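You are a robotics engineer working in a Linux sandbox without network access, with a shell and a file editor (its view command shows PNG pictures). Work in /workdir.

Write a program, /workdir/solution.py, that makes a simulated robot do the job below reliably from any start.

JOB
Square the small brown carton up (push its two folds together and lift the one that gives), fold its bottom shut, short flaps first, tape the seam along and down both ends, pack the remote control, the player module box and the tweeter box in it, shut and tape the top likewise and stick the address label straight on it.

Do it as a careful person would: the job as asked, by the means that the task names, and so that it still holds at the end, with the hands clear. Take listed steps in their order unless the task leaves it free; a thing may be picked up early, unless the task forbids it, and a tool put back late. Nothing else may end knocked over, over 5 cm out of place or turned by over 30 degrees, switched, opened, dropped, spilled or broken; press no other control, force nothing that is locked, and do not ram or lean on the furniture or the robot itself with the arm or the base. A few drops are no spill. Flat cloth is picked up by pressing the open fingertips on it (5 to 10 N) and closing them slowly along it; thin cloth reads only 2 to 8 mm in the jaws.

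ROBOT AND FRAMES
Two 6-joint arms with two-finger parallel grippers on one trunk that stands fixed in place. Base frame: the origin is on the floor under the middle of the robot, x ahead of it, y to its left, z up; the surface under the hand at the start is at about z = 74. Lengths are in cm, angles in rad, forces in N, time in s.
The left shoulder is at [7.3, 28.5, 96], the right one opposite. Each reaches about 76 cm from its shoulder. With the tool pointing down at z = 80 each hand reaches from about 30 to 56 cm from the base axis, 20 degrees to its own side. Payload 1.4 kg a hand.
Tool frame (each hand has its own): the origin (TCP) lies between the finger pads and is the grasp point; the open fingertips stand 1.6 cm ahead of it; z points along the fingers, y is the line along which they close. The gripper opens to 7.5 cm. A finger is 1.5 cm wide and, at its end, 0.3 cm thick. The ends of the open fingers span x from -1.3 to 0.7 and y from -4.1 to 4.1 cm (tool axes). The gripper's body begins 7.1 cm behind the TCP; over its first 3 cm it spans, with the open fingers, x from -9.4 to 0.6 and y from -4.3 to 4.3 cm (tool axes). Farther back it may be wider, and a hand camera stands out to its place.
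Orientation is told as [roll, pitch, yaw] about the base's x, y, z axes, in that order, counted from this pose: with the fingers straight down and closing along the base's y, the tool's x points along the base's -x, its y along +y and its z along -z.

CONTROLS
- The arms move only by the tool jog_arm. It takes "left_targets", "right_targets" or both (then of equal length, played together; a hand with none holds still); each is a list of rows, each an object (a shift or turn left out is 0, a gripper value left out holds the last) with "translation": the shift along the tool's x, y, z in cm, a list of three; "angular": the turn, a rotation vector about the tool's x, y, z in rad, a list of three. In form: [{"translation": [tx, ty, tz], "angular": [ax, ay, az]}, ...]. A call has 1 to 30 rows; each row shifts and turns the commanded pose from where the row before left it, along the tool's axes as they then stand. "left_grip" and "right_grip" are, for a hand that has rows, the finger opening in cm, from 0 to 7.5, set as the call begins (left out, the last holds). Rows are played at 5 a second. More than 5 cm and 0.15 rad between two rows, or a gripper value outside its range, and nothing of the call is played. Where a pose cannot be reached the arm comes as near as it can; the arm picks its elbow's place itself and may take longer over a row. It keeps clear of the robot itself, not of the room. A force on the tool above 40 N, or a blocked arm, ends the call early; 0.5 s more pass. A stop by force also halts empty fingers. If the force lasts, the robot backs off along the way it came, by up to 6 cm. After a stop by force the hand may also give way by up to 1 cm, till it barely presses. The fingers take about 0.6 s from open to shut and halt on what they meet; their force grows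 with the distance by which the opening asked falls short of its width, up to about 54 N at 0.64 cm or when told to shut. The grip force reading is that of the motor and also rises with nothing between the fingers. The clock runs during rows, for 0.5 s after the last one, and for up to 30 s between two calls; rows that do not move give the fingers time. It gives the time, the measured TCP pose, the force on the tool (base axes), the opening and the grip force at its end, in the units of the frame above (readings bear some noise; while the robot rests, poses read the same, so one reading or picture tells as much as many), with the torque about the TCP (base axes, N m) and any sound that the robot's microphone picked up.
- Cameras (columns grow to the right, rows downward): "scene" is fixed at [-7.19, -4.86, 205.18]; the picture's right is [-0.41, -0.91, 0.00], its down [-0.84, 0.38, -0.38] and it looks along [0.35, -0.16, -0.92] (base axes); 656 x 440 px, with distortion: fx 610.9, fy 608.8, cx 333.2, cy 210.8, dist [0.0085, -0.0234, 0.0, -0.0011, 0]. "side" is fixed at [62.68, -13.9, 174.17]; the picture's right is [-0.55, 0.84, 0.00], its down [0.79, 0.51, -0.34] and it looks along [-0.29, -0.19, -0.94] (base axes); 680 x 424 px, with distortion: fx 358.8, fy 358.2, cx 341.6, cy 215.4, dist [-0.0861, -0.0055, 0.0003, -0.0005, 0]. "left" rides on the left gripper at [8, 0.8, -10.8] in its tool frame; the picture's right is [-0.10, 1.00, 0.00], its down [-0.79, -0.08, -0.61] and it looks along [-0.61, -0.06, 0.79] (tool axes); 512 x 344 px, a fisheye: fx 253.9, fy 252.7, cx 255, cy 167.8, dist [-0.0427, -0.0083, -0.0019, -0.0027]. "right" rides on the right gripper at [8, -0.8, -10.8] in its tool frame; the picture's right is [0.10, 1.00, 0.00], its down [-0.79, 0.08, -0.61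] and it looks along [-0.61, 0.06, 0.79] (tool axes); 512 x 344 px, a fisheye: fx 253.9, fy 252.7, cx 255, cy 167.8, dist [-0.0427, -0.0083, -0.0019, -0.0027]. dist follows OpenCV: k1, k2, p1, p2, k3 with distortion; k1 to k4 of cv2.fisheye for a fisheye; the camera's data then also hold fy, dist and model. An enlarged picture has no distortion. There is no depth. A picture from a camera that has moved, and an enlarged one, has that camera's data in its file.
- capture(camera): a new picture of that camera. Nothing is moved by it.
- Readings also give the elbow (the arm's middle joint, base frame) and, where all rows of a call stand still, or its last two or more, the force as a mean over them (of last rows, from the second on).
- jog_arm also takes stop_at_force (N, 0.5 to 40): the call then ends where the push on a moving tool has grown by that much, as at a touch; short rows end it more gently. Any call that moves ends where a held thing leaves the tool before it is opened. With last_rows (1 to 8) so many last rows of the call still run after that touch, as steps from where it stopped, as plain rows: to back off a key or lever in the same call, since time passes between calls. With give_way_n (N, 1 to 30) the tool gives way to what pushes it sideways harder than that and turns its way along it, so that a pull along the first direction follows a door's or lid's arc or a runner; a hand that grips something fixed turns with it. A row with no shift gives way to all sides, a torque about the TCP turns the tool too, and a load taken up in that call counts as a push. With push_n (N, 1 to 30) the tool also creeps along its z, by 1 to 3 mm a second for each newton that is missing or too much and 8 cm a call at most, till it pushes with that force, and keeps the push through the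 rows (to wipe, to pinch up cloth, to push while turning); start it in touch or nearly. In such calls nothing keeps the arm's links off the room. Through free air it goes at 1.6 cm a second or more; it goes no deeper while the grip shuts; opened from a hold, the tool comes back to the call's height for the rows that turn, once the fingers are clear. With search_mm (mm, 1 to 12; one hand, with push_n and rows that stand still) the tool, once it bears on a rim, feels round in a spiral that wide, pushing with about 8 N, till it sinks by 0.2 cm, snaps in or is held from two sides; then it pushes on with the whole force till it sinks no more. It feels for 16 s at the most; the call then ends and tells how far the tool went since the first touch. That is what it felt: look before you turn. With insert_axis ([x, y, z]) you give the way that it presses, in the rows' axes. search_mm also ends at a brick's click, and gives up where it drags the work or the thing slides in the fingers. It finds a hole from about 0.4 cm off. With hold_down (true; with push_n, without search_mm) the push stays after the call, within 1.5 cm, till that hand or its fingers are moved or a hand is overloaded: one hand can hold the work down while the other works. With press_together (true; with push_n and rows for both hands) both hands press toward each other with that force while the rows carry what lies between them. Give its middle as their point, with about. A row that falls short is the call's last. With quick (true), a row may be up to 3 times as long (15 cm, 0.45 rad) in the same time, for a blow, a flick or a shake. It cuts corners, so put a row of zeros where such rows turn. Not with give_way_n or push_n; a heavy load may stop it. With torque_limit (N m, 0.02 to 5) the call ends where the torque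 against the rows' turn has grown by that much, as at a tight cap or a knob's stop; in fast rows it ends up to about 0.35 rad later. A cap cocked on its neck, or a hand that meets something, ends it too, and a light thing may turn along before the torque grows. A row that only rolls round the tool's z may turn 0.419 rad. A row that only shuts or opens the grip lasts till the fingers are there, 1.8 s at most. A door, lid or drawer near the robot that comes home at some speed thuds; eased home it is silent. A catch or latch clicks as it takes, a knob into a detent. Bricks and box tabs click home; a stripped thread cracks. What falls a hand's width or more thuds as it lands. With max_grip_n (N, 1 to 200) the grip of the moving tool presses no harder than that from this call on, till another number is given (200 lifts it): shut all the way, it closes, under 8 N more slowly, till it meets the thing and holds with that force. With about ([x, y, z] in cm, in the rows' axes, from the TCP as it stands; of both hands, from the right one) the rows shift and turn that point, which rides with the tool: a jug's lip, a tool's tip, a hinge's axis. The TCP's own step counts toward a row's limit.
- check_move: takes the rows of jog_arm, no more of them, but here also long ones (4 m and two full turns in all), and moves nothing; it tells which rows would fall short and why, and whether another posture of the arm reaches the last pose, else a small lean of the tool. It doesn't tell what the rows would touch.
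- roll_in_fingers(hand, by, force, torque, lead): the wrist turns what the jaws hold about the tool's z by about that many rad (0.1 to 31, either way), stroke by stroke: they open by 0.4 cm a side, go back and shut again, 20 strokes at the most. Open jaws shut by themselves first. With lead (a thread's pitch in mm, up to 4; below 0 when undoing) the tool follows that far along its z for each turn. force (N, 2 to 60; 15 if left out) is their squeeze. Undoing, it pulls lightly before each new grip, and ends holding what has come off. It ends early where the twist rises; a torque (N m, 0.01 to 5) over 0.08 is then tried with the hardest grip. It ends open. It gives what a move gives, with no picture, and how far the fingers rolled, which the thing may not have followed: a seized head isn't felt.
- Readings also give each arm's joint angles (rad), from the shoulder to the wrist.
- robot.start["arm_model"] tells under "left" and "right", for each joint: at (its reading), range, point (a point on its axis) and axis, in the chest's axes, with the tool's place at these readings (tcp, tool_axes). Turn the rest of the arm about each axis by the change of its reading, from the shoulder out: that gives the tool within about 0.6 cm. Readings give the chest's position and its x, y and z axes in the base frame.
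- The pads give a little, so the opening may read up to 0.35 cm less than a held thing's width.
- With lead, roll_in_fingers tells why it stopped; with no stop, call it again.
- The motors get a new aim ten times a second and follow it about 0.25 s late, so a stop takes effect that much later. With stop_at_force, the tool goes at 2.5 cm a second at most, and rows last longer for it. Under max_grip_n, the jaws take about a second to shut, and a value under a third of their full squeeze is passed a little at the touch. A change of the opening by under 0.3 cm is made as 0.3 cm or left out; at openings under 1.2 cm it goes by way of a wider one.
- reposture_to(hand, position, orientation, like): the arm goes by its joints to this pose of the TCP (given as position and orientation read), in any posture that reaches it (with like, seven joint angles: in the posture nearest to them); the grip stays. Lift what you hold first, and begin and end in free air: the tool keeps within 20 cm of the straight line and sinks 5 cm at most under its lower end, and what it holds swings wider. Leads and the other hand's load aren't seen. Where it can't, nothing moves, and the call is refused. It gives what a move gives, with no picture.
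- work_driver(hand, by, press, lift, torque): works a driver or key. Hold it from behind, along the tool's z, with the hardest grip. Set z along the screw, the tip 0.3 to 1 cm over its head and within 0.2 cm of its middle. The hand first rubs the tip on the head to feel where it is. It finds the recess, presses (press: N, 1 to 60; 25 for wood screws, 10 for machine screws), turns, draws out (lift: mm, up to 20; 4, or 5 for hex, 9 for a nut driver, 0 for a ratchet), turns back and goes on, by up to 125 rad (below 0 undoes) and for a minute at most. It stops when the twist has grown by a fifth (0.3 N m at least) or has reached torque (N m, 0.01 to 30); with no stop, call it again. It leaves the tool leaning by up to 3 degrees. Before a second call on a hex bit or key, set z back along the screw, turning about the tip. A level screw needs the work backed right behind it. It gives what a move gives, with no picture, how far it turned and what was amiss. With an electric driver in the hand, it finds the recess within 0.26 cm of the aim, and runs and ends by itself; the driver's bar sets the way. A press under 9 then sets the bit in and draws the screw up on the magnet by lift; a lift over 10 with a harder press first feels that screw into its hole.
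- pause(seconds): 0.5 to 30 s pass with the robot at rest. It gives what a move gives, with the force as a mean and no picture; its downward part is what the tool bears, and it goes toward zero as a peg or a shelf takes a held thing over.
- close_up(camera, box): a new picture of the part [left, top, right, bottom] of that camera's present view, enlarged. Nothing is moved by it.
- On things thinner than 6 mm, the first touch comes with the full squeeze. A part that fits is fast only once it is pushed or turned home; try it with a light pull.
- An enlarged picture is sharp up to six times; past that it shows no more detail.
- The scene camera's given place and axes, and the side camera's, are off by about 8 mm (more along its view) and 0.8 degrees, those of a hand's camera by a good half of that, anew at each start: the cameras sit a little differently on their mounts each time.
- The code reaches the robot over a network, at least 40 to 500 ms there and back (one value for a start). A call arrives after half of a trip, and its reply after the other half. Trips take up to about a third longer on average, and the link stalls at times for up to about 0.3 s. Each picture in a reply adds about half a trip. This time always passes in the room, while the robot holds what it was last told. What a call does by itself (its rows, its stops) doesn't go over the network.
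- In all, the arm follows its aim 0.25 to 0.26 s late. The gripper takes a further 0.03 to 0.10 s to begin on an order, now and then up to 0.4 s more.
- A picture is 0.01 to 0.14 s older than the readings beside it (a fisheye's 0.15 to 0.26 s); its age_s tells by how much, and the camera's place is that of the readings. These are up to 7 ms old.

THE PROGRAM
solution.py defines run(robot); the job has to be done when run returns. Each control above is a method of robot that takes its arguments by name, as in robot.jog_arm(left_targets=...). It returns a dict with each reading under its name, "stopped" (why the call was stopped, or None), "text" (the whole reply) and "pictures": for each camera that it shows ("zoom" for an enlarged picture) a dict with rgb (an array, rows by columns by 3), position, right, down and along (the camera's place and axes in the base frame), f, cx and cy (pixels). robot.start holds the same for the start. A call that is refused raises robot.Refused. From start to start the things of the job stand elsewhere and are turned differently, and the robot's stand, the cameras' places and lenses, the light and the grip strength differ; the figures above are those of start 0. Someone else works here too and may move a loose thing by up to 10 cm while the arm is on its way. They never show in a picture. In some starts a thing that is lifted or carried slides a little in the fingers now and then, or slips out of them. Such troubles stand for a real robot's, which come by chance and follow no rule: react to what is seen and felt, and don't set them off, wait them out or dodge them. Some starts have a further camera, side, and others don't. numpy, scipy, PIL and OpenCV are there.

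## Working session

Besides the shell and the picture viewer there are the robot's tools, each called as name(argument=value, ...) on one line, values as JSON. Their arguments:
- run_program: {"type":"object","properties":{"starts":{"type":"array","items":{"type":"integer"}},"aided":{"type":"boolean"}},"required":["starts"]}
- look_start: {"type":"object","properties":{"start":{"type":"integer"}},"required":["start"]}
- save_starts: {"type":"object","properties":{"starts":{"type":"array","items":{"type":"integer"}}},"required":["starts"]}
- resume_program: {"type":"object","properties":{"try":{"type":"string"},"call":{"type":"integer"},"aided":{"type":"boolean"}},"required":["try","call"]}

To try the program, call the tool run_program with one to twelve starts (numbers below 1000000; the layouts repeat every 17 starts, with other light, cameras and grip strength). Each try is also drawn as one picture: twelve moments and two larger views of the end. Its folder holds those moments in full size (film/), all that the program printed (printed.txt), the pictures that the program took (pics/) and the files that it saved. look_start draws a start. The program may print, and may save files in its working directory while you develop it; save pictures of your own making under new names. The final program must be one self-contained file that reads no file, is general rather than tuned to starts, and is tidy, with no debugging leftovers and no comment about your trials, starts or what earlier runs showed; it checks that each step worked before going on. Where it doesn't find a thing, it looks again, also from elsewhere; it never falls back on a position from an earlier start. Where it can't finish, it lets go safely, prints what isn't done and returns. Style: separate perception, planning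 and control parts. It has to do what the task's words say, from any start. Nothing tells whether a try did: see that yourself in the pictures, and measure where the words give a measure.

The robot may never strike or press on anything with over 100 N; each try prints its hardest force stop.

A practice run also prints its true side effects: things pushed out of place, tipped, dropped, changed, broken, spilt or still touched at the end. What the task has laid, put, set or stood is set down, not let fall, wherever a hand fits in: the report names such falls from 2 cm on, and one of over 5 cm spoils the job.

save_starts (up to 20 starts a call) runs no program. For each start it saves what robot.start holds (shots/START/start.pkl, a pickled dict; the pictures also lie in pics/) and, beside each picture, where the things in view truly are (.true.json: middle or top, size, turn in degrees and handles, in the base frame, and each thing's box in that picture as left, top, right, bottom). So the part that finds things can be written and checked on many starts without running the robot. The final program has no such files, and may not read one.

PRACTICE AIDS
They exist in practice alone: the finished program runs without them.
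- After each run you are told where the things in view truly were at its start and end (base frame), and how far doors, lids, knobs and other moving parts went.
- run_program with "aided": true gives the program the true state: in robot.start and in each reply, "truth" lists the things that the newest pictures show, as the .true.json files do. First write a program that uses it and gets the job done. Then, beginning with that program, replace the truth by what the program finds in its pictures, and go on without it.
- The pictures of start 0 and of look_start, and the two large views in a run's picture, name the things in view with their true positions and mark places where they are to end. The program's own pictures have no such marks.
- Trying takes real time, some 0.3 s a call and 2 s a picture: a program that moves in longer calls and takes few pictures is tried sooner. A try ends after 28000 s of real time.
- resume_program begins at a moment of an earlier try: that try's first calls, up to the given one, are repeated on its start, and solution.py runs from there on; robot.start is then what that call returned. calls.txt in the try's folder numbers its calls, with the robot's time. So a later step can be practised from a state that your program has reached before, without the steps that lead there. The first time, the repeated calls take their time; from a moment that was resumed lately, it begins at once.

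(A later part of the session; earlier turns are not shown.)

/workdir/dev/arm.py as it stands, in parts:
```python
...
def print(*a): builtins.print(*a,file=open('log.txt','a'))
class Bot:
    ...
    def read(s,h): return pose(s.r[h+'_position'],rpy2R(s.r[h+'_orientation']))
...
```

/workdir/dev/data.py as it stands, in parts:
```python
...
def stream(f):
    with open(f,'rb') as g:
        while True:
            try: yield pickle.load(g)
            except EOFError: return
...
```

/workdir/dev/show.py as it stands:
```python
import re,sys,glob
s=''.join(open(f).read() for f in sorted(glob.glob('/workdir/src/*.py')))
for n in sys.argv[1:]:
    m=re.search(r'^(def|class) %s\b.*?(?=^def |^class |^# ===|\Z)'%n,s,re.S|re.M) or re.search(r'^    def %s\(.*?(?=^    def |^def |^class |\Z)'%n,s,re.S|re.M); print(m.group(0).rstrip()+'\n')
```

```bash
cd /workdir && cat src/e_control.py && cat dev/harness.py && cat dev/dry.sh dev/sum.sh
```

```text
# =============================================================================
# Control
# =============================================================================

ROW_SHIFT, ROW_TURN = 4.4, .132
# Friction keeps a joint this far behind its command.
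JOINT_LAG = .004


class Bump(Trouble):
    """The force of a touch has stopped the robot."""


@dataclass
class Load:
    """A thing in a hand: its foot in the tool's frame, and from that its balls and centre of weight."""
    name: str
    pose: np.ndarray
    width: float
    shape: np.ndarray
    weight: float = 0.
    balance: np.ndarray = field(default_factory=vec)

    @property
    def balls(self):
        return place_balls(self.pose, self.shape)


class Arms:
    """Moves the hands to true poses. The joints are springs, so a force is a command beyond the pose."""

    def __init__(self, robot, calibration):
        self.robot, self.calibration = robot, calibration
        self.readings = robot.start
        self.commands = {hand: read_pose(robot.start, hand) for hand in HANDS}
        self.aims = {hand: Aim(self.commands[hand]) for hand in HANDS}
        self.lags = {hand: np.zeros(6) for hand in HANDS}
        self.loads = {}

    def joints(self, hand):
        return read_joints(self.readings, hand)

    def bent(self, hand):
        """The joint angles with what the links give under their load."""
        joints, wrench = self.joints(hand), self.aims[hand].wrench + self._weight(hand, self.aims[hand].pose)
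        return joints - FLEX * deflection(hand, joints, wrench)

    def pose(self, hand):
        return self.calibration.arm(hand).pose(self.bent(hand))

    def miss(self, hand, point=TIP):
        """Where a point of the tool is, from where it is aimed."""
        return apply(self.pose(hand), point) - apply(self.aims[hand].pose, point)

    def opening(self, hand):
        return self.readings[hand + '_grip_width']

    def holds(self, hand):
        return hand in self.loads and abs(self.opening(hand) - self.loads[hand].width) < .8

    def load_balls(self, hand):
        return self.loads[hand].balls if hand in self.loads else None

    def balls(self, hand):
        return self.calibration.arm(hand).balls(self.joints(hand), self.opening(hand), self.load_balls(hand))

    def force(self, hand, point=TIP):
        """The force that a point of the tool exerts, judged by how far the joints trail their command."""
        read, pose = self.joints(hand), read_pose(self.readings, hand)
        trail = solve_joints(hand, self.commands[hand])[0] - self._resting_command(hand)
        per_newton = deflection(hand, read, wrench_at(pose, point, np.eye(3)))
        weights = np.sqrt(JOINT_STIFFNESS)
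        return np.linalg.lstsq((per_newton * weights).T, trail * weights, rcond=None)[0]

    def move(self, ways, pace=1., grips=None, **options):
        """Take each hand in straight lines through its aims (or bare poses), both hands in step.

        If a touch close to one of the aims is hard enough to stop the robot, the hands go on from there more gently.
        """
        both = {hand: as_aims(ways.get(hand, [self.aims[hand]])) for hand in HANDS}
        try:
            self._move(ways, pace, grips, options)
        except Bump:
            misses = [max(distance(self.pose(hand), aims[:count + 1][-1].pose)[0] for hand, aims in both.items())
                      for count in range(max(map(len, ways.values())))]
            if min(misses) > 2.5:
                raise
            reached = np.argmax(np.array(misses) < min(misses) + .5)
            self._move({hand: aims[reached:] or aims[-1:] for hand, aims in both.items()}, .1, grips, options)

    def push(self, ways, force):
        """Go through aims whose wrenches are those for one newton, with the force that it takes to keep up with them.

        The force is a first guess. The hands give up where the greatest one does not do.
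        """
        for aims in zip(*ways.values()):
            aims = dict(zip(ways, aims))
            for _ in range(4):
                self.move({hand: [Aim(aim.pose, force * aim.wrench)] for hand, aim in aims.items()}, .3)
                lag = -sum(self.miss(hand) @ aim.wrench[:3] for hand, aim in aims.items())
                give = sum(deflection(hand, self.joints(hand), aim.wrench) ** 2 @ JOINT_STIFFNESS for hand, aim in aims.items())
                force = np.clip(force + np.clip(.7 * lag / give, -2, 2), 1, 12)
                if lag < .4 * len(aims):
                    break
            if force == 12 and lag > 1.5:
                return

    def lower(self, hand, way):
        """Go down through aims in short steps, and tell whether nothing held the hand up."""
        for aim in as_aims(way):
            first = self.aims[hand].pose
            for pose in blend(first, aim.pose, np.linspace(0, 1, int(distance(first, aim.pose)[0] / 2.2) + 2)[1:]):
                self.move({hand: [pose]}, .3)
                if self.miss(hand)[2] > 1.2:
                    return False
        return True

    def follow(self, routes, pace=1., grips=None):
        """Take the hands through free air by way of these joint angles."""
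        poses = {hand: self.calibration.arm(hand).pose(joints) for hand, joints in routes.items()}
        self.aims.update({hand: Aim(way[-1]) for hand, way in poses.items()})
        self._play({hand: self._command_joints(hand, way, np.zeros(6)) for hand, way in poses.items()}, pace, grips, {})
        self.trim(*routes)

    def grip(self, openings, force=200):
        """Set the jaws, and wait until they are there."""
        self.move({hand: [self.aims[hand]] * 3 for hand in openings}, grips=openings, max_grip_n=force)

    def shut(self, force, *hands):
        """Shut the jaws until they press, and return the least opening that is left."""
        self.grip(dict.fromkeys(hands, 0), force)
        for _ in range(3):
            if any(self.readings[hand + '_grip_force'] < 9 and self.opening(hand) > .12 for hand in hands):
                self.move({hand: [self.aims[hand]] * 2 for hand in hands})
        return min(map(self.opening, hands))

    def trim(self, *hands):
        """In free air a hand rests close to its command, which keeps the record of that from drifting."""
        for hand in hands:
            resting = tool_pose(hand, self._resting_command(hand))
            apart, turned = distance(self.commands[hand], resting)
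            self.commands[hand] = blend(self.commands[hand], resting, .6 if apart < 1 and turned < .05 else 1.)

    def _move(self, ways, pace, grips, options):
        count = max(len(way) for way in ways.values())
        corners = {}
        for hand, way in ways.items():
            aims = as_aims(way)
            corners[hand] = [self.aims[hand]] + aims + aims[-1:] * (count - len(aims))
        poses, wrenches = {hand: [] for hand in ways}, {hand: [] for hand in ways}
        for index in range(count):
            pieces = int(max(self._rows(aims[index].pose, aims[index + 1].pose) for aims in corners.values()) * 1.05) + 1
            shares = np.arange(1, pieces + 1) / pieces
            for hand, aims in corners.items():
                first, last = aims[index:index + 2]
                poses[hand].extend(blend(first.pose, last.pose, shares))
                wrenches[hand].extend(first.wrench + shares[:, None] * (last.wrench - first.wrench))
        self.aims.update({hand: aims[-1] for hand, aims in corners.items()})
        self._play({hand: self._command_joints(hand, np.array(poses[hand]), np.array(wrenches[hand])) for hand in ways},
                   pace, grips, options)

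    def _resting_command(self, hand):
        read = self.joints(hand)
        return read + self.lags[hand] + deflection(hand, read, self._weight(hand, self.aims[hand].pose))

    @staticmethod
    def _rows(first, last):
        apart, turned = distance(first, last)
        return np.maximum(apart / ROW_SHIFT, turned / ROW_TURN)

    def _weight(self, hand, pose):
        load = self.loads.get(hand)
        return np.zeros(6) if load is None else wrench_at(pose, apply(load.pose, load.balance), load.weight * Z)

    def _command_joints(self, hand, poses, wrenches):
        """Where a joint would pass its limit, the tool gives up its direction and keeps its tip in place."""
        arm, tips = self.calibration.arm(hand), apply(poses, TIP)
        for _ in range(6):
            joints = arm.solve(poses)[0]
            lead = (1 + FLEX) * deflection(hand, joints, wrenches + self._weight(hand, poses))
            commanded = np.clip(joints + lead, COMMAND_LOW, COMMAND_HIGH)
            if np.allclose(commanded, joints + lead):
                break
            poses = tip_at(tips, attitude(arm.pose(commanded - lead)))
        last = solve_joints(hand, self.commands[hand])[0] - self.lags[hand]
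        for joints, step in zip(commanded, np.diff(commanded, axis=0, prepend=[last])):
            self.lags[hand] = np.clip(self.lags[hand] + step, -JOINT_LAG, JOINT_LAG)
            joints += self.lags[hand]
        return commanded

    def _play(self, paths, pace, grips, options):
        """Cut ways through commanded joint angles into rows, and play them."""
        paths = {hand: np.vstack([solve_joints(hand, self.commands[hand])[0], path]) for hand, path in paths.items()}
        fine = [tool_pose(hand, np.linspace(path[:-1], path[1:], 9)) for hand, path in paths.items()]
        counts = np.max([8 * self._rows(poses[:-1], poses[1:]).max(0) for poses in fine], 0) // pace + 1
        poses = {hand: tool_pose(hand, np.concatenate([np.linspace(a, b, int(count) + 1)[1:]
                                                       for a, b, count in zip(path, path[1:], counts)]))
                 for hand, path in paths.items()}
        for start in range(0, int(counts.sum()), 30):
            self._jog({hand: np.concatenate([[self.commands[hand]], way[start:start + 30]]) for hand, way in poses.items()},
                      {hand + '_grip': float(np.clip(opening, 0, WIDE_OPEN)) for hand, opening in (grips or {}).items()} | options)

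    def _jog(self, ways, arguments, tries=35):
        """Play one call through commanded poses, and keep track of where it leaves the commands.

        A row that falls a little short ends the call, so the rest is played in another one.
        """
        for hand, way in ways.items():
            arguments[hand + '_targets'] = [{'translation': origin(row).tolist(), 'angular': rotation_vector(row).tolist()}
                                            for row in inverse(way[:-1]) @ way[1:]]
        try:
            self.readings = self.robot.jog_arm(**arguments)
        except self.robot.Refused as refusal:
            self._give_up(f'a move was refused ({refusal})')
        if self.readings['stopped']:
            self.commands = {hand: read_pose(self.readings, hand) for hand in HANDS}
            self._give_up(f'a move was stopped ({self.readings["stopped"]})', Bump if 'force' in self.readings['stopped'] else Trouble)
        shorts = re.findall(r'(left|right) hand out of reach.*?row (\d+).*?short by ([\d.]+) cm', self.readings['text'])
        row = min(int(short[1]) for short in shorts) if shorts else len(way) - 1
        self.commands.update({hand: way[row] for hand, way in ways.items()})
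        for hand, _, short in shorts:
            resting = tool_pose(hand, self._resting_command(hand))
            apart = distance(self.commands[hand], resting)[0]
            self.commands[hand] = blend(self.commands[hand], resting, min(float(short) / (apart + .01), 1))
        if not tries or any(float(short[2]) > 2 for short in shorts):
            self._give_up('a hand does not reach its aim')
        if row < len(way) - 1:
            pieces = int(max(self._rows(self.commands[hand], way[row + 1]) for hand, way in ways.items())) + 1
            self._jog({hand: np.concatenate([blend(self.commands[hand], way[row + 1], np.arange(pieces) / pieces), way[row + 1:]])
                       for hand, way in ways.items()}, arguments, tries - 1)

    def _give_up(self, reason, kind=Trouble):
        self.aims = {hand: Aim(self.pose(hand)) for hand in HANDS}
        raise kind(reason)
"""dev wrapper: logging, truth, checkpoints"""
import sys,pickle,time,os,traceback,builtins; sys.dont_write_bytecode=True
import sol; from sol import *
np.set_printoptions(precision=1,suppress=True,linewidth=250)
D=np.radians; DEG=np.degrees
class G: sounds=''; tube_n=-99; n=0; truth={}; fresh={}; work=None; step=''; clock=0; keep=True; out=None; verbose=False
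def log(*a):
    s=' '.join(f'{x:.2f}' if isinstance(x,(float,np.floating)) else str(x) for x in a)
    s=' '.join(s.replace('[ ','[').replace('[ ','[').replace(' ]',']').replace('. ',' ').replace('.]',']').split())
    builtins.print(f'{G.n} {s}',file=G.out or open('log.txt','a'))
def walls():
    F=G.fresh
    if 'C right wall' in F and 'C left wall' in F: G.truth.update(F); G.tube_n=G.n
class Proxy:
    def __init__(s,robot): s.r=robot; s.start=robot.start; s.Refused=robot.Refused; s.note(robot.start)
    def __getstate__(s): return {'r':None}
    def note(s,r):
        G.clock=r.get('clock',G.clock)
        if r.get('truth'): G.fresh={t['name'].replace('small brown carton','C').strip():t for t in r.get('truth',[])}; G.truth.update({k:t for k,t in G.fresh.items() if k not in('C right wall','C left wall')}); walls()
    def call(s,name,k):
        G.n+=1; r=getattr(s.r,name)(**k); s.note(r)
        extra=[l.split('(the readings')[0].replace('the arm would meet','meets').replace('stopped in row','stop') for l in r.get('text','').splitlines() if l.strip() and not l.startswith(('clock','left_','right_','chest','left joints','right joints','truth','truly','head pan','stops so far'))]
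        extra=[l for l in extra if 'stops so far' not in l]
        if len(extra)==1 and extra[0].startswith('heard') and set(extra[0][7:].split(', '))<={'rip','snap'}: G.sounds+=''.join(w[0] for w in extra[0][7:].split(', '))+'.'; extra=[]
        if extra and name not in('capture','close_up'): log('TEXT',' / '.join(extra).replace(' hand out of reach, approached as far as the arm can','').replace('; the commanded pose is now the measured one','')[:130])
        if name=='jog_arm':
            a=G.work.arms; pickle.dump((G.n,G.step,dict(a.commands),dict(a.aims),{k:v for k,v in r.items() if k not in('pictures','text','truth')},list(a.loads),[h for h in HANDS if h+'_targets' in k]),open('hist.pkl','ab')); pickle.dump((G.n,G.fresh),open('truth.pkl','ab'))
        return r
    def jog_arm(s,**k): return s.call('jog_arm',k)
    def capture(s,**k): return s.call('capture',k)
    def close_up(s,**k): return s.call('close_up',k)
    def check_move(s,**k): return s.call('check_move',k)
_pic=Eyes._picture
def _picture(self,camera,data):
    p=_pic(self,camera,data); p.n=G.n
    if G.keep:
        d=dict(data); d['rgb']=cv2.imencode('.png',data['rgb'])[1]
        pickle.dump(dict(n=G.n,step=G.step,camera=camera,data=d,readings={k:v for k,v in self.arms.readings.items() if k not in('pictures','text','truth')},loads=dict(p.loads),bent=p.joints,truth=dict(G.truth),fresh=list(G.fresh)),open('obs.pkl','ab'))
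    return p
Eyes._picture=_picture
TN={'tape gun':('red tape gun',0,2),'label':('address label',90,1),'remote control':('remote control',90,1),'player module box':('player module box',0,1),'tweeter box':('tweeter box',0,.5)}
def angles():
    nm=lambda k:''.join('K' if w=='back' else w[0].upper() if i==0 else w[0] for i,w in enumerate(k.split()[1:3]))
    return ' '.join(f"{nm(k)}{t['now']:.0f}" for k,t in sorted(G.fresh.items()) if 'now' in t and k.startswith('C ') and abs(t['now'])>2.5 and abs(t['now']-90)>1.5 and 'back wall' not in k and 'left wall' not in k and not('wall' in k and abs(t['now']-91)<2))
def tube(T=None):
    T=T or G.truth; c=lambda k:np.array(T['C '+k]['centre'])
    u=unit(c('right wall')-c('left wall')); w=-unit(np.array(T['C right wall']['axis'])); n=unit(np.cross(u,w)); P=at((c('right wall')+c('left wall'))/2); P[:3,:3]=np.column_stack([np.cross(w,n),w,n]); return P
def safe(default):
    def deco(f):
        def g(*a,**k):
            try: return f(*a,**k)
            except Exception as e: log('DEVERR',f.__name__,repr(e)[:60]); return default
        return g
    return deco
@safe(np.zeros(3))
def off(world,name,place=None):
    P=world.place(name) if place is None else place
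    if name=='carton' and G.n-G.tube_n<4: T=tube(); c,a,per=origin(T),heading(T),1
    elif name in TN and TN[name][0] in G.truth: t=G.truth[TN[name][0]]; c,a,per=np.array(t['centre']),D(t['yaw']+TN[name][1]),TN[name][2]
    else: return np.zeros(3)
    return np.r_[(origin(P)-c)[:2],DEG(wrap(heading(P)-a,per*np.pi))]
_rec=sol.recognise; _fc=sol.find_carton
def _recognise(world,name,pictures,cal,within=0):
    old=world.places.get(name); lost=name in world.lost; ok=_rec(world,name,pictures,cal,within)
    if name!='carton':
        e=off(world,name) if ok else None; moved=ok and old is not None and distance(old,world.places[name])[0]>2.5; rev=sys._getframe(2).f_code.co_name=='review'
        if (not ok and within and not rev) or (ok and (norm(e[:2])>(1.5 if rev else .8) or abs(e[2])>(12 if rev else 5) or G.verbose or moved or lost)): log('see',name[:5],'r'*rev+'L'*lost+'*'*(within>99)+(f' moved{distance(old,world.places[name])[0]:.0f}' if moved else '')+(f' rest{rest_of(name,world.places[name])}' if ok and lost else ''),e)
    return ok
def _find_carton(world,states,pictures,cal,anywhere=False):
    c,e=_fc(world,states,pictures,cal,anywhere); o=off(world,'carton',c.foot)
    if G.keep: pickle.dump((G.n,G.step,[getattr(p,'n',0) for p in pictures],states[0],anywhere,world,cal,c,e.support,o),open('fits.pkl','ab'))
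    if G.judging is not None: G.judging.append(round(float(e.support),2))
    elif e.support<.43 or norm(o[:2])>.7 or abs(o[2])>2.5 or G.verbose: log('fit','*'*bool(anywhere),''.join(p.camera[:2] for p in pictures),e.support,o,f'sh{DEG(c.shear):.0f}',*([DEG(c.flaps[:4]).round()] if max(c.flaps[:4])>.1 else []))
    return c,e
sol.recognise=_recognise; sol.find_carton=_find_carton
@safe(None)
def report(name,hands=HANDS):
    a=G.work.arms; R=attitude(G.work.world.carton.foot)
    if G.tube_n==G.n: T=tube(); s=[origin(T)-TABLE_Z*Z,f'y{DEG(heading(T)):.0f} r{DEG(np.arctan2(-T[2,1],T[2,2])):.0f}']
    else: s=[]
    log(name,*s,angles(),*[x for h in hands for x in (h[0],rotate(inverse(R),apply(a.pose(h),TIP)-apply(a.aims[h].pose,TIP)))])
class Stage(dict): pass
_chosen=sol.chosen; _move=Arms.move
def chosen_(ways,numbers):
    out={}
    for name,st in _chosen(ways,numbers).items():
        out[name]=st
        for aims in st.values():
            for a in aims: a.name=name
    return out
def displace_(stages,hand,motion):
    if norm(origin(motion@stages['ready'][hand][0].pose)-origin(stages['ready'][hand][0].pose))>.9: log('displace',origin(motion@stages['ready'][hand][0].pose)-origin(stages['ready'][hand][0].pose),DEG(heading(motion)))
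    for name,ways in stages.items():
        ways[hand]=[replace(a,pose=motion@a.pose) for a in ways[hand]]
        for a in ways[hand]: a.name=name
sol.displace=displace_
def move_(self,ways,*a,**k):
    name=getattr(next(iter(ways.values()))[-1],'name','') if 'grips' not in k else 'grip'
    n=max(map(len,ways.values()))
    if G.pushing: name='push%.1f'%norm(list(ways.values())[-1][-1].wrench[:3])
    if n>1 and G.step+'.'+name in G.split:
        for i in range(n-1): _move(self,{h:w[min(i,len(w)-1):][:1] for h,w in ways.items()},*a,**k); report(' .',ways)
        ways={h:w[-1:] for h,w in ways.items()}
    try: return _move(self,ways,*a,**k)
    finally:
        if name and (name in G.show or 'all' in G.show or G.step in G.show): report(name,ways)
        if getattr(G,'abort',0) and not getattr(G,'dry',0) and G.tube_n==G.n and G.step.startswith('seal') and name in('press','fold','roll','climb','ease','finish'):
            o=off(G.work.world,'carton')
            if norm(o[:2])>5 or abs(o[2])>20: raise RuntimeError('dev abort')
        if name and (name in G.snap or G.step+'.'+name in G.snap): G.work.watch('carton')
sol.chosen=chosen_; Arms.move=move_; G.show=G.snap=G.split=()
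_push=Arms.push
def push_(self,ways,force):
    G.pushing=True
    try: return _push(self,ways,force)
    finally: G.pushing=False
Arms.push=push_; G.pushing=False
def mark(name):
    w=G.work; r=w.arms.readings; w.arms.readings={k:v for k,v in r.items() if k!='pictures'}
    pickle.dump((G.n,w,G.truth),open(f'state_{name}.pkl','wb')); log(f'== {name} t={G.clock:.0f} cpu={time.process_time():.0f}')
def begin(robot,frm=None):
    p=Proxy(robot)
    if frm:
        G.n,w,t=pickle.load(open(f'/workdir/runs/{frm[0]}/state_{frm[1]}.pkl','rb')); G.truth={**t,**G.truth}; w.arms.robot=w.eyes.robot=p
        w.calibration.__dict__.setdefault('surveyed',w.calibration.errors); w.__dict__.setdefault('gun_home',w.world.places[GUN]); w.__dict__.setdefault('outcomes',[]); w.world.__dict__.setdefault('lost',set()); w.__dict__.setdefault('gun_stand',w.world.places[GUN]); w.__dict__.setdefault('immovable',set()); w.__dict__.setdefault('bed',None if w.spot is None else w.spot@shift(y=3))
        if getattr(G,'dry',0): robot.T=dict(w.arms.commands); robot.r.update(w.arms.readings); robot.r.pop('truth',0); robot.r['text']=''
    else: w=Work(p)
    G.work=w; G.robot=p; return w
NAMES='survey room square up1 seal1 about1 seal2 up2 pack1 pack2 pack3 seal3 about2 seal4 label clear'.split()
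def steps(a='survey',b='clear'): return [(n,f) for n,(_,f) in list(zip(NAMES,sol.STEPS))[NAMES.index(a):NAMES.index(b)+1]]
def where(e): return ' '.join(f'{f.name}:{f.lineno}' for f in [f for f in traceback.extract_tb(e.__traceback__) if 'harness' not in f.filename][-6:])
def go(robot,steps,frm=None):
    try:
        w=begin(robot,frm)
        for name,f in steps:
            G.step=name; mark(name)
            if name=='survey': f=sol.survey
            def g(w):
                try: f(w)
                except Trouble as e:
                    log('TROUBLE',str(e)[:18 if 'stopped' in str(e) else 60],where(e).split(' play')[0]); G.troubles+=1
                    if G.troubles>G.patience: raise RuntimeError('dev patience')
                    raise
            if persist(w,g): raise RuntimeError('gave up')
            if not getattr(G,'dry',0) and name not in('survey','room','clear','gun') and (G.sounds or 'done' in G.show): report('done '+G.sounds,()); G.sounds=''
        mark('end')
    except Exception as e:
        log('FAIL',type(e).__name__,str(e)[:150],where(e))
        mark('fail')
G.troubles=0; G.patience=3
_fh=sol.fit_held
def _fit_held(name,held,p,cal):
    r=_fh(name,held,p,cal); d=r@inverse(held); t=G.fresh.get(TN[name][0])
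    e=origin(G.work.arms.pose(p.camera)@r@(GUN_LYING if name==GUN else shift(z=GOODS[name][0][2]/2)))-t['centre'] if t else np.zeros(3)
    if G.keep: pickle.dump((G.n,name,held,cal,r),open('held.pkl','ab'))
    if 'held' in G.show or norm(origin(d))>.7 or norm(rotation_vector(d))>.07 or norm(e)>.9: log('held',name[:4],origin(d)[::2],DEG(rotation_vector(d))[1].round(),e)
    return r
sol.fit_held=_fit_held
_shut0=Arms.shut
def shut_(self,force,*o):
    r=_shut0(self,force,*o)
    if 'width' in G.show: log('width',*[self.opening(h) for h in o],*[self.readings.get(h+'_grip_force') for h in o])
    return r
Arms.shut=shut_
G.judging=None; _judge=Work.judge
def judge_(self):
    G.judging=j=[]; k=len(self.outcomes) or 1
    try: return _judge(self)
    finally:
        G.judging=None; e=off(self.world,'carton')
        if j and (len(j)>1 or max(j)<.47 or norm(e[:2])>.7 or abs(e[2])>2.5 or 'judge' in G.show): log('judge',*j,e)
Work.judge=judge_
from data import true_carton
np.set_printoptions(precision=1,suppress=True,linewidth=250)
_rf=sol.read_flaps
def rf_(world,pictures):
    c=_rf(world,pictures)
    t=safe(c)(true_carton)(G.fresh,c.yaw) if G.n-G.tube_n<1 else c
    if 'flaps' in G.show or max(abs(np.minimum(c.flaps[:4],1.57)-np.minimum(t.flaps[:4],1.57)))>.25 or max(abs(np.subtract(c.flaps,world.carton.flaps)))>.25: log('flaps',DEG(c.flaps[:4]).round(),'true',DEG(t.flaps[:4]).round())
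    return c
sol.read_flaps=rf_
def spy(name):
    f=getattr(sol,name)
    def g(*a):
        r=f(*a); pickle.dump((G.n,name,[x for x in a[:-1]],[p.n for p in a[-1]],[p.pose for p in a[-1]],G.work.calibration,r),open('checks.pkl','ab'))
        if name in G.show: log(name,r)
        return r
    setattr(sol,name,g)
spy('shows_tape'); spy('shows_packed')
_bp=sol.best_place; _choose=sol.choose
def choose_(cal,ways,o,others=None):
    r=_choose(cal,ways,o,others); G.room=r[1]; return r
sol.choose=choose_; _goto=Work.go_to
def goto_(self,ways,numbers,busy=False):
    r=_choose(self.calibration,ways,self.world.obstacles(G.thing),self.arms.balls(OTHER[next(iter(ways))]) if busy else None)[1]
    if r<G.tight: log('tight',G.step,G.thing[:5],list(next(iter(ways.values())).stages)[-2],r,explain(self,ways,G.thing,busy))
    return _goto(self,ways,numbers,busy)
Work.go_to=goto_; G.tight=.4; _appr=Work.approach
def appr_(self,name,*a,**k): G.thing=name; return _appr(self,name,*a,**k)
Work.approach=appr_; _sid=sol.siding
def sid_(cal,w,name,*a):
    t=time.process_time(); h,g=_sid(cal,w,name,*a); log('siding',name[:4],h[0],origin(w.places[name])[:2].round(),origin(g)[:2].round(),'%.0fs'%(time.process_time()-t)); return h,g
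sol.siding=sid_
def auto(robot,last='clear'):
    """from the start, or from the checkpoint that matches robot.start"""
    import glob,re
    t=robot.start.get('clock',0)
    if t<1: return go(robot,steps('survey',last))
    for f in sorted(glob.glob('/workdir/runs/*/log.txt'))[::-1][:150]:
        for n,name,tt in re.findall(r'^(\d+) == (\w+) t=(\d+)',open(f).read(),re.M):
            if abs(t-int(tt))<6 and name in NAMES:
                run=f.split('/')[-2]; r=pickle.load(open(f'/workdir/runs/{run}/state_{name}.pkl','rb'))[1].arms.readings
                if all(norm(np.subtract(r[h+'_position'],robot.start[h+'_position']))<.5 for h in HANDS): return go(robot,steps(name,last),frm=(run,name))
    log('FAIL no checkpoint',t)
def explain(w,ways,thing,busy=True):
    o=w.world.obstacles(thing); others=w.arms.balls(OTHER[next(iter(ways))]) if busy and len(ways)==1 else None
    n,room=_choose(w.calibration,ways,o,others); out=[]
    for h,k in n.items():
        W=ways[h]; arm=w.calibration.arm(h); q,r=arm.solve(W.poses[k]); B=arm.balls(q,W.opening,W.load,(1+FLEX)*deflection(h,q,W.wrenches[k]))
        names=[s for s,a in W.stages.items() for _ in a]
        for what,g in (('reach',r[:,None]),('self',clearances(B,Boxes(),None,W.slack)),('obst',clearances(B,o,None,W.slack)),('avoid',clearances(B,Boxes(),None,W.slack,W.avoid)),('other',clearances(B,Boxes(),others,W.slack))):
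            if g.min()<room+.05: i,j=peak(-g); out.append(f'{h[0]}:{what}:{names[i]}{i}@{j}'+(f'/{ball_gaps(others,B[i,j:j+1]).argmin()}:{ball_gaps(others,B[i,j:j+1]).min():.1f}' if what=='other' else '')); break
    return ' '.join(out) or 'pair/swept'
_fcar=sol.fit_carried
def fcar_(world,name,exp,pictures,cal):
    r=_fcar(world,name,exp,pictures,cal); t=G.fresh.get(TN[name][0]); I=inverse(world.carton.foot)
    a=rotate(I,origin(r)-origin(exp))[1]; b=rotate(I,t['centre']-origin(exp@GUN_LYING))[1] if t else 0
    if max(abs(a),abs(b))>.6: log('lineup',a,'true',b)
    return r
sol.fit_carried=fcar_
#!/bin/bash
cd /workdir; python3 dev/build.py && python3 dev/fake.py ${@:-0} 2>&1 | egrep -v "^[0-9]+ (F |fit|see)" | tail -${N:-4} | cut -c1-200
#!/bin/bash
# sum.sh RUNNUMBER: troubles of each start
cd /workdir; for r in runs/$1_*; do echo -n "${r#runs/$1_start}: "; egrep "TROUB|TEXT|tight|FAIL|== end" $r/log.txt | egrep -v "r:self:set_down|TROUBLE a move was stopped" | sed -E 's/TEXT //; s/\(right hand\): /r /; s/\(left hand\): /l /; s/the held thing left the tool/SLIP/; s/the force on the tool passed its limit at //; s/\(1 is at the shoulder\)//; s/row [0-9]+ \(row [0-9]+: //; s/ and [0-9.]+ rad\)//; s/_jog:[0-9]+ //g' | cut -c1-100 | uniq -f1 | tr '\n' ';'; echo; done
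```

```bash
cd /workdir && awk '$1>=700' runs/084_start330/log.txt | cut -c1-170 | head -60; python3 dev/show.py tucking seal shut crease; cat tmp/sol_auto.py
```

```text
713 == seal3 t=965 cpu=177
743 fit leriscsi 0.39 [0.2 -0.2 0.4] sh90 [4 63 -0 103]
743 flaps [4 4 -0 -2] true [3 3 0 2]
743 TROUBLE a flap does not fold seal:3226 tuck:3058 check_flaps:2707
775 fit leriscsi 0.38 [0.1 -0 0.3] sh90 [4 62 0 103]
775 flaps [4 4 0 -2] true [3 3 0 3]
775 TROUBLE a flap does not fold seal:3226 tuck:3058 check_flaps:2707
807 fit leriscsi 0.38 [0.1 0 0.6] sh90 [3 60 0 103]
807 flaps [3 4 0 -2] true [3 3 0 2]
807 TROUBLE a flap does not fold seal:3226 tuck:3058 check_flaps:2707
839 fit leriscsi 0.36 [0.1 0 0.3] sh91 [6 65 -1 102]
839 flaps [6 10 -1 -7] true [3 3 0 3]
839 TROUBLE a flap does not fold seal:3226 tuck:3058 check_flaps:2707
883 fit leriscsi 0.40 [0.1 -0 0.6] sh91 [4 64 0 102]
883 flaps [4 4 0 -2] true [3 3 0 2]
883 TROUBLE a flap does not fold seal:3226 tuck:3058 check_flaps:2707
915 fit leriscsi 0.39 [0.1 -0.2 0.2] sh91 [4 62 -1 103]
915 flaps [4 4 -1 -7] true [3 3 0 3]
915 TROUBLE a flap does not fold seal:3226 tuck:3058 check_flaps:2707
947 fit leriscsi 0.38 [0 0 0.9] sh90 [6 63 -1 101]
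947 flaps [6 4 -1 -7] true [3 3 0 2]
947 TROUBLE a flap does not fold seal:3226 tuck:3058 check_flaps:2707
947 FAIL RuntimeError dev patience persist:3362
947 == fail t=1202 cpu=241
def tucking(carton):
    """Each hand folds a short flap in. Pushing against each other, the flat fingertips also square the tube."""
    carton = replace(carton, shear=QUARTER)
    tilt, lean = grid(span(0, .5, .1), [.5, .65])
    ways = {}
    for hand, side in SIDE.items():
        def aim(angle, force=0., off=0., radius=4.5):
            angle = max(angle, min(carton.flaps[END[hand]], 1.05))
            return on_flap(carton, END[hand], angle, posture(QUARTER, tilt, side * lean), vec(-side, off, radius), force)

        ways[hand] = Ways(0, -abs(tilt - .2) - abs(lean - .5 - .15 * (side < 0)), carton.boxes().without(4 + LEFT_END, 4 + RIGHT_END),
                          slack=CLOSE_SLACK, ready=[aim(-.3, off=2.5, radius=7)], lower=[aim(-.3, off=1.2), aim(-.3)],
                          fold=[aim(angle, 1) for angle in (.2, .55, .95, 1.4, 1.9)], ease=[aim(1.75, 3)],
                          leave=[aim(1.5), aim(1.05, off=3) if side > 0 else aim(1.5, off=4, radius=1.5)])
    return ways

def seal(work):
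    """Shut the upper mouth, from whatever state it is in, and tape the half of the seam that is on the right."""
    world = work.world
    for _ in range(4):
        work.foresee(world.carton, *(world.carton.folded(dict(enumerate(flaps))) for flaps in RESTING_FLAPS))
        world.carton = read_flaps(world, work.judge())
        taped = is_taped(work)
        if not taped or reaches_into(world, GUN, work_zone(work.spot)):
            ready_gun(work)
        if taped:
            return
        if max(world.carton.flaps[:4]) < .3 and min(world.carton.flaps[4:]) < NEARLY_SHUT:
            true_up(work)
        else:
            centre(work)
        if world.carton.flaps[NEAR] < .3 or min(world.carton.flaps[flap] for flap in SHORT_FLAPS) < 1.22:
            spread(work, LONG_FLAPS)
            crease(work, tuck(work))
        elif world.carton.flaps[NEAR] < .7 and world.carton.flaps[FAR] < .2:
            crease(work)
        lay_strip(work, shut(work))
    raise Trouble('the tape does not stick all along')

def shut(work):
    """Fold the long flaps flat. The left hand stays on them; the stages of its plan are returned."""
    arms, world, far = work.arms, work.world, None
    if world.carton.flaps[FAR] < NEARLY_SHUT:
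        far = work.approach('carton', closing_far)
        work.play(far, touch=.4)
        arms.push(far['fold'], 4)
        arms.move({LEFT: far['leave'][LEFT]})
        world.carton = world.carton.folded({FAR: QUARTER})
    lid = work.approach('carton', pressing, busy=bool(far))
    work.play(lid, lower=.5)
    if world.carton.flaps[NEAR] < NEARLY_SHUT:
        arms.push(lid['fold'], 4.5)
    work.play(lid, press=.5)
    if norm(arms.miss(LEFT)[:2]) > 2.5 or not .1 < arms.miss(LEFT)[2] < 2:
        raise Trouble('the long flaps do not lie flat')
    if far:
        arms.move({RIGHT: far['leave'][RIGHT]}, .7)
    work.check_flaps(dict(enumerate(SHUT)))
    return lid

def crease(work, holder=None):
    """Bend the long flaps so far that they stay over the short ones."""
    arms, world = work.arms, work.world
    near = work.approach('carton', creasing, busy=bool(holder))
    work.play(near, reach=.5)
    pinch_flaps(work, CREASE_GRIP, LEFT)
    work.play(near, start=.6)
    if arms.miss(LEFT)[2] > 1.2:
        raise Trouble('the near flap jams on a short one')
    if holder:
        work.play(holder, leave=.6)
    work.play(near, finish=.6)
    world.carton = world.carton.folded({NEAR: CREASED})
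    far = work.approach('carton', creasing_far, busy=True)
    work.play(far, touch=.4)
    arms.push(near['brace'] | far['fold'], 5)
    arms.move(near['back'] | far['leave'], .5)
    arms.grip({LEFT: 2.5})
    work.play(near, leave=.6)
    seen = work.check_flaps(dict(enumerate(RESTING_FLAPS[3])))
    world.carton = world.carton.folded({FAR: seen[FAR]})

import sys; sys.path.insert(0,'/workdir/dev')
from harness import *
G.abort=False; G.patience=6; G.tight=.3
def run(robot): auto(robot)
```

```bash
cd /workdir && cat dev/hist.py dev/chg.py; python3 dev/hist.py 084_start330 713 745 | cut -c1-220
```

```text
"""hist.py run from to : poses of calls in the carton's frame"""
import sys; sys.path.insert(0,'/workdir/dev')
from data import *
np.set_printoptions(precision=1)
run,a,b=sys.argv[1],int(sys.argv[2]),int(sys.argv[3])
f=[x for x in glob.glob(f'/workdir/runs/{run}/state_*.pkl')]; w=pickle.load(open(max(f,key=os.path.getmtime),'rb'))[1]
for n,step,cmd,aims,r,loads,hs in stream(f'/workdir/runs/{run}/hist.pkl'):
    if a<=n<=b:
        for h in hs:
            A=w.calibration.arm(h); q=read_joints(r,h); P=A.pose(q); qc=solve_joints(h,cmd[h])[0]
            B=Arm(h,np.r_[np.zeros(6),-1,np.zeros(5)]).balls(qc,r[h+'_grip_width']); g=TRUNK.gap(B[:,:3])-B[:,3]; g[UPPER_ARM]=99; g2=ball_gaps(B[:HAND_BALLS],B[UPPER_ARM])
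            print(n,h[0],getattr(aims[h],'name',''),'tip',apply(P,TIP),'z',P[:3,2],'y',P[:3,1],'qc',qc,'w',r[h+'_grip_width'],'F',np.array(r[h+'_ft_force']),f'trunk {g.min():.1f}@{g.argmin()} arm {g2.min():.1f}')
"""chg.py run a b [keys..]: calls at which a thing's true place or angle changed"""
import sys; sys.path.insert(0,'/workdir/dev')
from data import *
run,a,b=sys.argv[1],int(sys.argv[2]),int(sys.argv[3]); keys=sys.argv[4:]
names={n:step+'.'+getattr(aims[hs[0]],'name','')+':'+''.join(h[0] for h in hs) for n,step,cmd,aims,r,loads,hs in stream(f'/workdir/runs/{run}/hist.pkl')}
last={}; out=[]
for n,T in stream(f'/workdir/runs/{run}/truth.pkl'):
    for k,t in T.items():
        if any(x in k for x in keys):
            v=np.array([t['now']]) if 'flap' in k else np.array(t['centre'])
            if k in last and np.abs(v-last[k][0]).max()>(1.5 if 'flap' in k else .6):
                if a<=n<=b: out.append(f"{last[k][1]}>{n} {names[n]} {''.join(w[0] for w in k.split()[-3:])} {' '.join('%.1f'%x for x in v)}")
                last[k]=(v,n)
            else: last[k]=(last.get(k,(v,))[0],n)
print('; '.join(out))
724 l  tip [35.3 -7.9 90.6] z [ 0.2 -0.6 -0.8] y [ 0.3  0.8 -0.6] qc [-0.4 -0.3  1.7  1.2  0.   0.8] w 0.0 F [ 2.9 -3.2 -0.6] trunk 16.2@41 arm 15.6
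724 r  tip [ 32.7 -33.8  90.4] z [ 0.3  0.4 -0.8] y [-0.1  0.9  0.5] qc [ 0.7  0.2  1.7  1.3  0.3 -0.9] w 0.0 F [ 1.9 -2.3  0.8] trunk 16.7@41 arm 15.8
729 l lower tip [ 35.2 -10.8  87.9] z [ 0.2 -0.6 -0.8] y [ 0.3  0.8 -0.6] qc [-0.7  0.4  1.8  0.3  0.4 -0.7] w 0.0 F [-2.4  2.9 -0.8] trunk 13.3@30 arm 17.4
729 r lower tip [ 33.1 -31.7  88. ] z [ 0.3  0.4 -0.8] y [-0.1  0.9  0.5] qc [-0.5 -0.1  2.2  0.8 -0.5 -0.4] w 0.0 F [ 1.9 -3.8  0.7] trunk 6.0@30 arm 9.2
730 l  tip [ 35.1 -11.2  87.7] z [ 0.2 -0.6 -0.8] y [ 0.3  0.8 -0.6] qc [-0.8  0.5  1.8  0.2  0.3 -0.7] w 0.0 F [-1.5 11.5  2.6] trunk 11.1@30 arm 17.7
730 r  tip [ 33.  -31.3  88. ] z [ 0.3  0.4 -0.8] y [-0.1  0.9  0.4] qc [-0.4 -0.1  2.3  0.7 -0.5 -0.3] w 0.0 F [  0.4 -11.5   1.7] trunk 5.5@30 arm 9.3
731 l  tip [ 35.1 -11.3  87.7] z [ 0.2 -0.6 -0.8] y [ 0.3  0.8 -0.6] qc [-0.8  0.5  1.7  0.2  0.4 -0.8] w 0.0 F [-1.3 11.   1.7] trunk 11.2@30 arm 17.9
731 r  tip [ 32.9 -31.2  87.9] z [ 0.3  0.4 -0.8] y [-0.   0.9  0.4] qc [-0.4 -0.1  2.3  0.7 -0.6 -0.3] w 0.0 F [ -1.4 -11.4   2.8] trunk 4.8@30 arm 8.0
732 l  tip [ 35.1 -11.3  87.7] z [ 0.2 -0.6 -0.8] y [ 0.3  0.8 -0.6] qc [-0.8  0.5  1.7  0.2  0.4 -0.8] w 0.0 F [-1.3 12.7  2.6] trunk 11.2@30 arm 18.0
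732 r  tip [ 32.8 -31.1  87.9] z [ 0.3  0.4 -0.8] y [-0.   0.9  0.5] qc [-0.4 -0.1  2.3  0.7 -0.6 -0.3] w 0.0 F [-3.3 -9.7  1.7] trunk 4.6@30 arm 7.7
733 l  tip [ 35.1 -11.4  87.8] z [ 0.2 -0.6 -0.8] y [ 0.3  0.8 -0.6] qc [-0.8  0.5  1.7  0.1  0.4 -0.8] w 0.0 F [6.7 7.2 5. ] trunk 11.3@30 arm 18.0
733 r  tip [ 32.8 -31.1  87.9] z [ 0.3  0.4 -0.8] y [-0.   0.9  0.5] qc [-0.4 -0.1  2.3  0.7 -0.7 -0.3] w 0.0 F [ -2.  -11.5   1.4] trunk 4.4@30 arm 7.4
734 l  tip [ 34.9 -11.2  85.6] z [ 0.2 -0.6 -0.8] y [ 0.2  0.8 -0.5] qc [-0.8  0.5  1.7  0.1  0.4 -0.8] w 0.0 F [ 3.4 10.3  4.7] trunk 11.3@30 arm 18.0
734 r  tip [ 33.1 -31.   86.9] z [ 0.3  0.4 -0.9] y [-0.   0.9  0.4] qc [-0.4 -0.1  2.3  0.7 -0.7 -0.3] w 0.0 F [  0.1 -16.6   6.3] trunk 4.3@30 arm 7.1
735 l  tip [ 34.8 -11.2  85.3] z [ 0.2 -0.5 -0.8] y [ 0.2  0.8 -0.5] qc [-0.9  0.6  1.7  0.2  0.4 -0.8] w 0.0 F [-0.3 15.   4.2] trunk 9.2@30 arm 18.2
735 r  tip [ 33.  -30.9  86.8] z [ 0.3  0.4 -0.9] y [-0.   0.9  0.4] qc [-0.3 -0.1  2.4  0.7 -0.6 -0.2] w 0.0 F [ -0.8 -16.9   4.7] trunk 4.1@30 arm 7.0
736 l  tip [ 34.8 -11.2  85.2] z [ 0.2 -0.5 -0.8] y [ 0.2  0.8 -0.5] qc [-0.9  0.6  1.7  0.2  0.4 -0.8] w 0.0 F [ 0.7 14.1  5.4] trunk 9.0@30 arm 18.2
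736 r  tip [ 33.  -30.9  86.8] z [ 0.3  0.4 -0.9] y [-0.   0.9  0.4] qc [-0.3 -0.1  2.4  0.7 -0.7 -0.2] w 0.0 F [  0.5 -16.    6.1] trunk 3.6@30 arm 6.5
737 l  tip [ 34.8 -11.2  85.3] z [ 0.2 -0.5 -0.8] y [ 0.2  0.8 -0.5] qc [-0.9  0.6  1.7  0.2  0.4 -0.8] w 0.0 F [ 1.8 13.7  6.1] trunk 8.9@30 arm 18.2
737 r  tip [ 33.  -30.9  86.8] z [ 0.3  0.4 -0.9] y [-0.   0.9  0.4] qc [-0.3 -0.1  2.4  0.7 -0.7 -0.2] w 0.0 F [ -2.4 -15.6   5.7] trunk 3.6@30 arm 6.4
738 l ease tip [ 35.1 -10.4  79.6] z [ 0.2 -0.5 -0.9] y [ 0.2  0.9 -0.4] qc [-0.9  0.6  1.7  0.2  0.4 -0.8] w 0.0 F [-3.7  9.7  0. ] trunk 8.9@30 arm 18.2
738 r ease tip [ 33.6 -30.7  82.5] z [ 0.3  0.3 -0.9] y [-0.   1.   0.3] qc [-0.3 -0.1  2.4  0.7 -0.7 -0.2] w 0.0 F [ -4.5 -10.8  10.4] trunk 3.6@30 arm 6.4
739 r leave tip [ 33.1 -31.1  87.6] z [ 0.3  0.4 -0.9] y [-0.   0.9  0.4] qc [-0.2 -0.   2.5  0.3 -0.5 -0.1] w 0.0 F [-3.  -0.2 -2. ] trunk 4.1@30 arm 10.5
744 l  tip [ 34.9 -10.6  79.6] z [ 0.2 -0.4 -0.9] y [ 0.2  0.9 -0.4] qc [-0.9  0.7  1.7  0.2  0.3 -0.8] w 0.0 F [ 2.8 -2.  -0.6] trunk 6.2@30 arm 18.3
745 r  tip [ 33.5 -31.4  87.6] z [ 0.3  0.4 -0.9] y [-0.   0.9  0.4] qc [-0.3 -0.2  2.3  0.6 -0.5 -0.2] w 0.0 F [-4.   2.3 -0.6] trunk 5.7@30 arm 8.6
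```

```bash
cd /workdir && python3 dev/chg.py 084_start330 540 745 flap | cut -c1-3000; ls runs/084_start330 runs/084_start330/film | head -60; grep "==" runs/084_start330/log.txt
```

```text
729>730 seal3.:lr rtf 2.6
runs/084_start330:
calls.txt
checks.pkl
film
film.png
fits.pkl
held.pkl
hist.pkl
log.txt
obs.pkl
pics
printed.txt
solution.py
state_about1.pkl
state_fail.pkl
state_pack1.pkl
state_pack2.pkl
state_pack3.pkl
state_room.pkl
state_seal1.pkl
state_seal2.pkl
state_seal3.pkl
state_square.pkl
state_survey.pkl
state_up1.pkl
state_up2.pkl
truth.pkl

runs/084_start330/film:
00_0s.png
01_45s.png
02_126s.png
03_179s.png
04_263s.png
05_400s.png
06_572s.png
07_685s.png
08_802s.png
09_921s.png
10_1068s.png
11_1203s.png
0 == survey t=0 cpu=1
29 == room t=36 cpu=11
141 == square t=188 cpu=68
171 == up1 t=234 cpu=72
190 == seal1 t=266 cpu=76
368 == about1 t=511 cpu=110
407 == seal2 t=569 cpu=118
480 == up2 t=683 cpu=131
511 == pack1 t=734 cpu=138
561 == pack2 t=800 cpu=154
638 == pack3 t=898 cpu=166
713 == seal3 t=965 cpu=177
947 == fail t=1202 cpu=241
```

```bash
cd /workdir && python3 dev/chg.py 084_start330 0 745 "top" | cut -c1-3000; cat > tmp/fl.py <<'E'
import sys; sys.path.insert(0,'/workdir/dev')
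from data import *
import glob,re
for run in sorted(glob.glob('/workdir/runs/08[134]_*'))+sorted(glob.glob('/workdir/runs/07[78]_*')):
    L=open(run+'/log.txt').read()
    H=list(stream(run+'/hist.pkl'))
    T=dict(stream(run+'/truth.pkl'))
    out=[]
    for step in('seal1','seal3'):
        ns=[n for n,s,cmd,aims,r,loads,hs in H if s==step and getattr(aims[hs[0]],'name','')=='ease']
        if not ns: continue
        lo=[n for n,s,cmd,aims,r,loads,hs in H if s==step and getattr(aims[hs[0]],'name','')=='lower' and n<ns[0]][-1]
        t=T[lo]; 
        ks=[k for k in t if 'flap' in k]
        out.append(step+' '+' '.join(f"{''.join(w[:2] for w in k.split()[1:3])}{t[k]['now']:.1f}" for k in ks if abs(t[k]['now'])>.8 and abs(t[k]['now'])<80)+f' calls{ns[0]-lo}')
    print(run.split('/')[-1],' | '.join(out))
E
python3 tmp/fl.py
```

```text
165>166 square.bend:lr ltf 10.4; 165>166 square.bend:lr btf -5.9; 166>167 square.leave:lr btf -1.3; 166>167 square.leave:lr ltf 1.3; 180>181 up1.reach:l ftf 1.6; 245>246 seal1.fold:r btf 0.4; 269>270 seal1.:lr ftf 4.1; 272>273 seal1.:lr ftf 6.0; 277>278 seal1.:lr btf -4.6; 277>278 seal1.:lr ftf 12.9; 281>282 seal1.back:lr ftf 4.1; 281>282 seal1.back:lr btf 0.0; 307>308 seal1.:l btf 1.6; 307>308 seal1.:l ftf 2.5; 340>343 seal1.brace:lr ftf 4.3; 316>383 about1.:lr btf -0.1; 501>502 up2.reach:l btf -11.7; 502>503 up2.swing:l btf 2.3; 504>505 up2.settle:l btf 0.4; 729>730 seal3.:lr rtf 2.6
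081_start103 seal1 ribo0.9 lebo1.3 babo0.9 frto1.0 calls6 | seal3 frto1.1 calls6
081_start106 seal1 lebo1.4 frto1.3 calls6 | seal3 leto1.1 bato-1.5 calls6
081_start200 seal1 ribo0.9 calls6 | seal3 rito0.9 calls6
081_start201 seal1 babo0.9 frto1.1 calls6 | seal3 leto1.0 calls6
081_start202 seal1 babo0.9 leto1.3 calls7 | seal3 leto1.3 bato-1.2 calls6
081_start206 seal1 lebo1.4 frto1.4 calls6 | seal3 rito1.2 leto1.3 calls6
081_start209 seal1 babo1.3 frto1.2 calls6 | seal3  calls6
081_start211 seal1 leto1.4 frto0.9 calls6 | seal3 leto1.3 rito2.2 calls6
081_start212 seal1 leto1.2 frto1.3 calls6 | seal3 leto1.1 calls6
081_start214 seal1 ribo0.9 calls6 | seal3 rito0.9 calls6
081_start215 seal1  calls6 | seal3  calls6
081_start216 seal1 lebo1.3 babo1.5 frto1.4 calls6 | seal3  calls6
083_start300 seal1  calls7 | seal3 rito1.3 calls6
083_start301 seal1 leto1.3 calls6 | seal3 leto1.8 calls6
083_start305 seal1 frto1.3 calls6 | seal3  calls6
083_start312 seal1 babo1.0 frto1.3 calls7 | seal3 bato-1.4 calls6
083_start313 seal1 leto1.3 frto0.9 calls6
083_start314 seal1 ribo1.0 lebo1.3 babo1.0 leto1.2 frto1.2 calls6 | seal3 leto1.3 calls6
083_start315 seal1 ribo1.0 leto1.3 calls6 | seal3 rito1.0 leto1.3 calls6
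083_start316 seal1 babo0.9 frto1.5 calls7 | seal3  calls6
083_start317 seal1 babo0.9 leto1.3 frto1.4 calls6 | seal3 leto1.2 calls8
083_start318 seal1 lebo1.4 babo1.4 leto1.3 frto1.3 calls7 | seal3 leto1.2 calls6
083_start319 seal1 ribo1.4 lebo1.5 babo0.9 frto1.1 calls7 | seal3 rito2.1 leto1.1 calls6
083_start321 seal1 rito1.0 leto1.4 calls7 | seal3 leto1.5 rito1.0 bato-1.2 calls6
084_start320 seal1 babo1.3 frto1.2 calls7 | seal3 frto1.0 calls7
084_start323 seal1 frto1.1 calls6 | seal3 leto1.0 calls6
084_start325 seal1 lebo1.3 leto1.3 frto1.2 calls6 | seal3 leto2.4 calls6
084_start326 seal1 frto1.0 calls6 | seal3 frto2.0 calls7
084_start327 seal1 babo0.9 frto1.1 calls6 | seal3 rito1.4 calls6
084_start328 seal1 lebo1.3 frto1.2 calls6 | seal3  calls6
084_start329 seal1 babo0.9 leto4.0 frto1.1 calls6 | seal3 leto4.0 calls6
084_start330 seal1 lebo1.1 babo0.9 leto1.3 calls6 | seal3 leto1.5 frto3.1 calls9
084_start331 seal1 babo0.9 frto1.4 calls6 | seal3 bato-1.5 calls6
084_start338 seal1 leto1.3 frto1.1 calls7 | seal3 leto1.2 bato-1.4 calls7
084_start345 seal1 babo0.9 frto1.4 calls6 | seal3  calls6
084_start347 seal1 leto1.3 frto1.1 calls6 | seal3 leto1.2 rito1.1 calls6
077_start15 seal1 babo0.9 leto1.4 frto1.3 calls7 | seal3 leto1.5 bato-1.2 calls6
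077_start55 seal1 lebo1.2 babo1.3 frto1.2 calls6 | seal3  calls6
077_start56 seal1 lebo1.1 ribo1.3 frto0.9 calls6 | seal3  calls6
077_start57 seal1 lebo1.6 babo1.4 leto1.3 frto1.3 calls6 | seal3 leto1.2 calls6
077_start62 seal1 lebo1.5 babo0.9 calls6 | seal3  calls6
077_start63 seal1 lebo1.3 babo1.0 frto1.2 calls7 | seal3  calls6
077_start66 seal1 babo0.9 leto1.4 frto1.4 calls6 | seal3 leto1.8 bato-1.3 calls6
077_start70 seal1 lebo1.7 leto1.3 calls7 | seal3 leto2.1 calls6
077_start75 seal1 frto1.2 calls7
077_start77 seal1 frto1.2 calls6 | seal3  calls6
077_start78 seal1 frto1.4 calls6 | seal3  calls6
077_start81 seal1 babo0.9 frto1.4 calls6 | seal3  calls6
078_start68 seal1 frto1.0 calls7 | seal3  calls6
078_start69 seal1 frto1.1 calls6 | seal3 leto1.0 rito1.4 calls6
078_start71 seal1 frto1.0 calls6 | seal3 leto0.9 calls6
078_start73 seal1 babo0.9 frto0.9 calls6 | seal3  calls6
078_start74 seal1 babo0.9 leto4.8 frto1.1 calls7 | seal3 rito1.8 leto4.7 calls6
078_start75 seal1 lebo1.1 leto1.2 calls6 | seal3 leto2.3 calls6
078_start76 seal1 lebo-1.0 ribo1.0 frto1.1 calls6 | seal3  calls6
078_start79 seal1 ribo0.9 leto1.3 frto1.4 calls7 | seal3 leto1.4 calls6
078_start82 seal1 frto0.9 calls6 | seal3 bato-1.3 calls6
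078_start83 seal1 frto1.3 calls7 | seal3 bato-1.1 calls6
078_start84 seal1  calls6 | seal3  calls6
078_start92 seal1 leto1.3 frto0.9 calls6 | seal3 leto1.8 rito1.3 calls6
```

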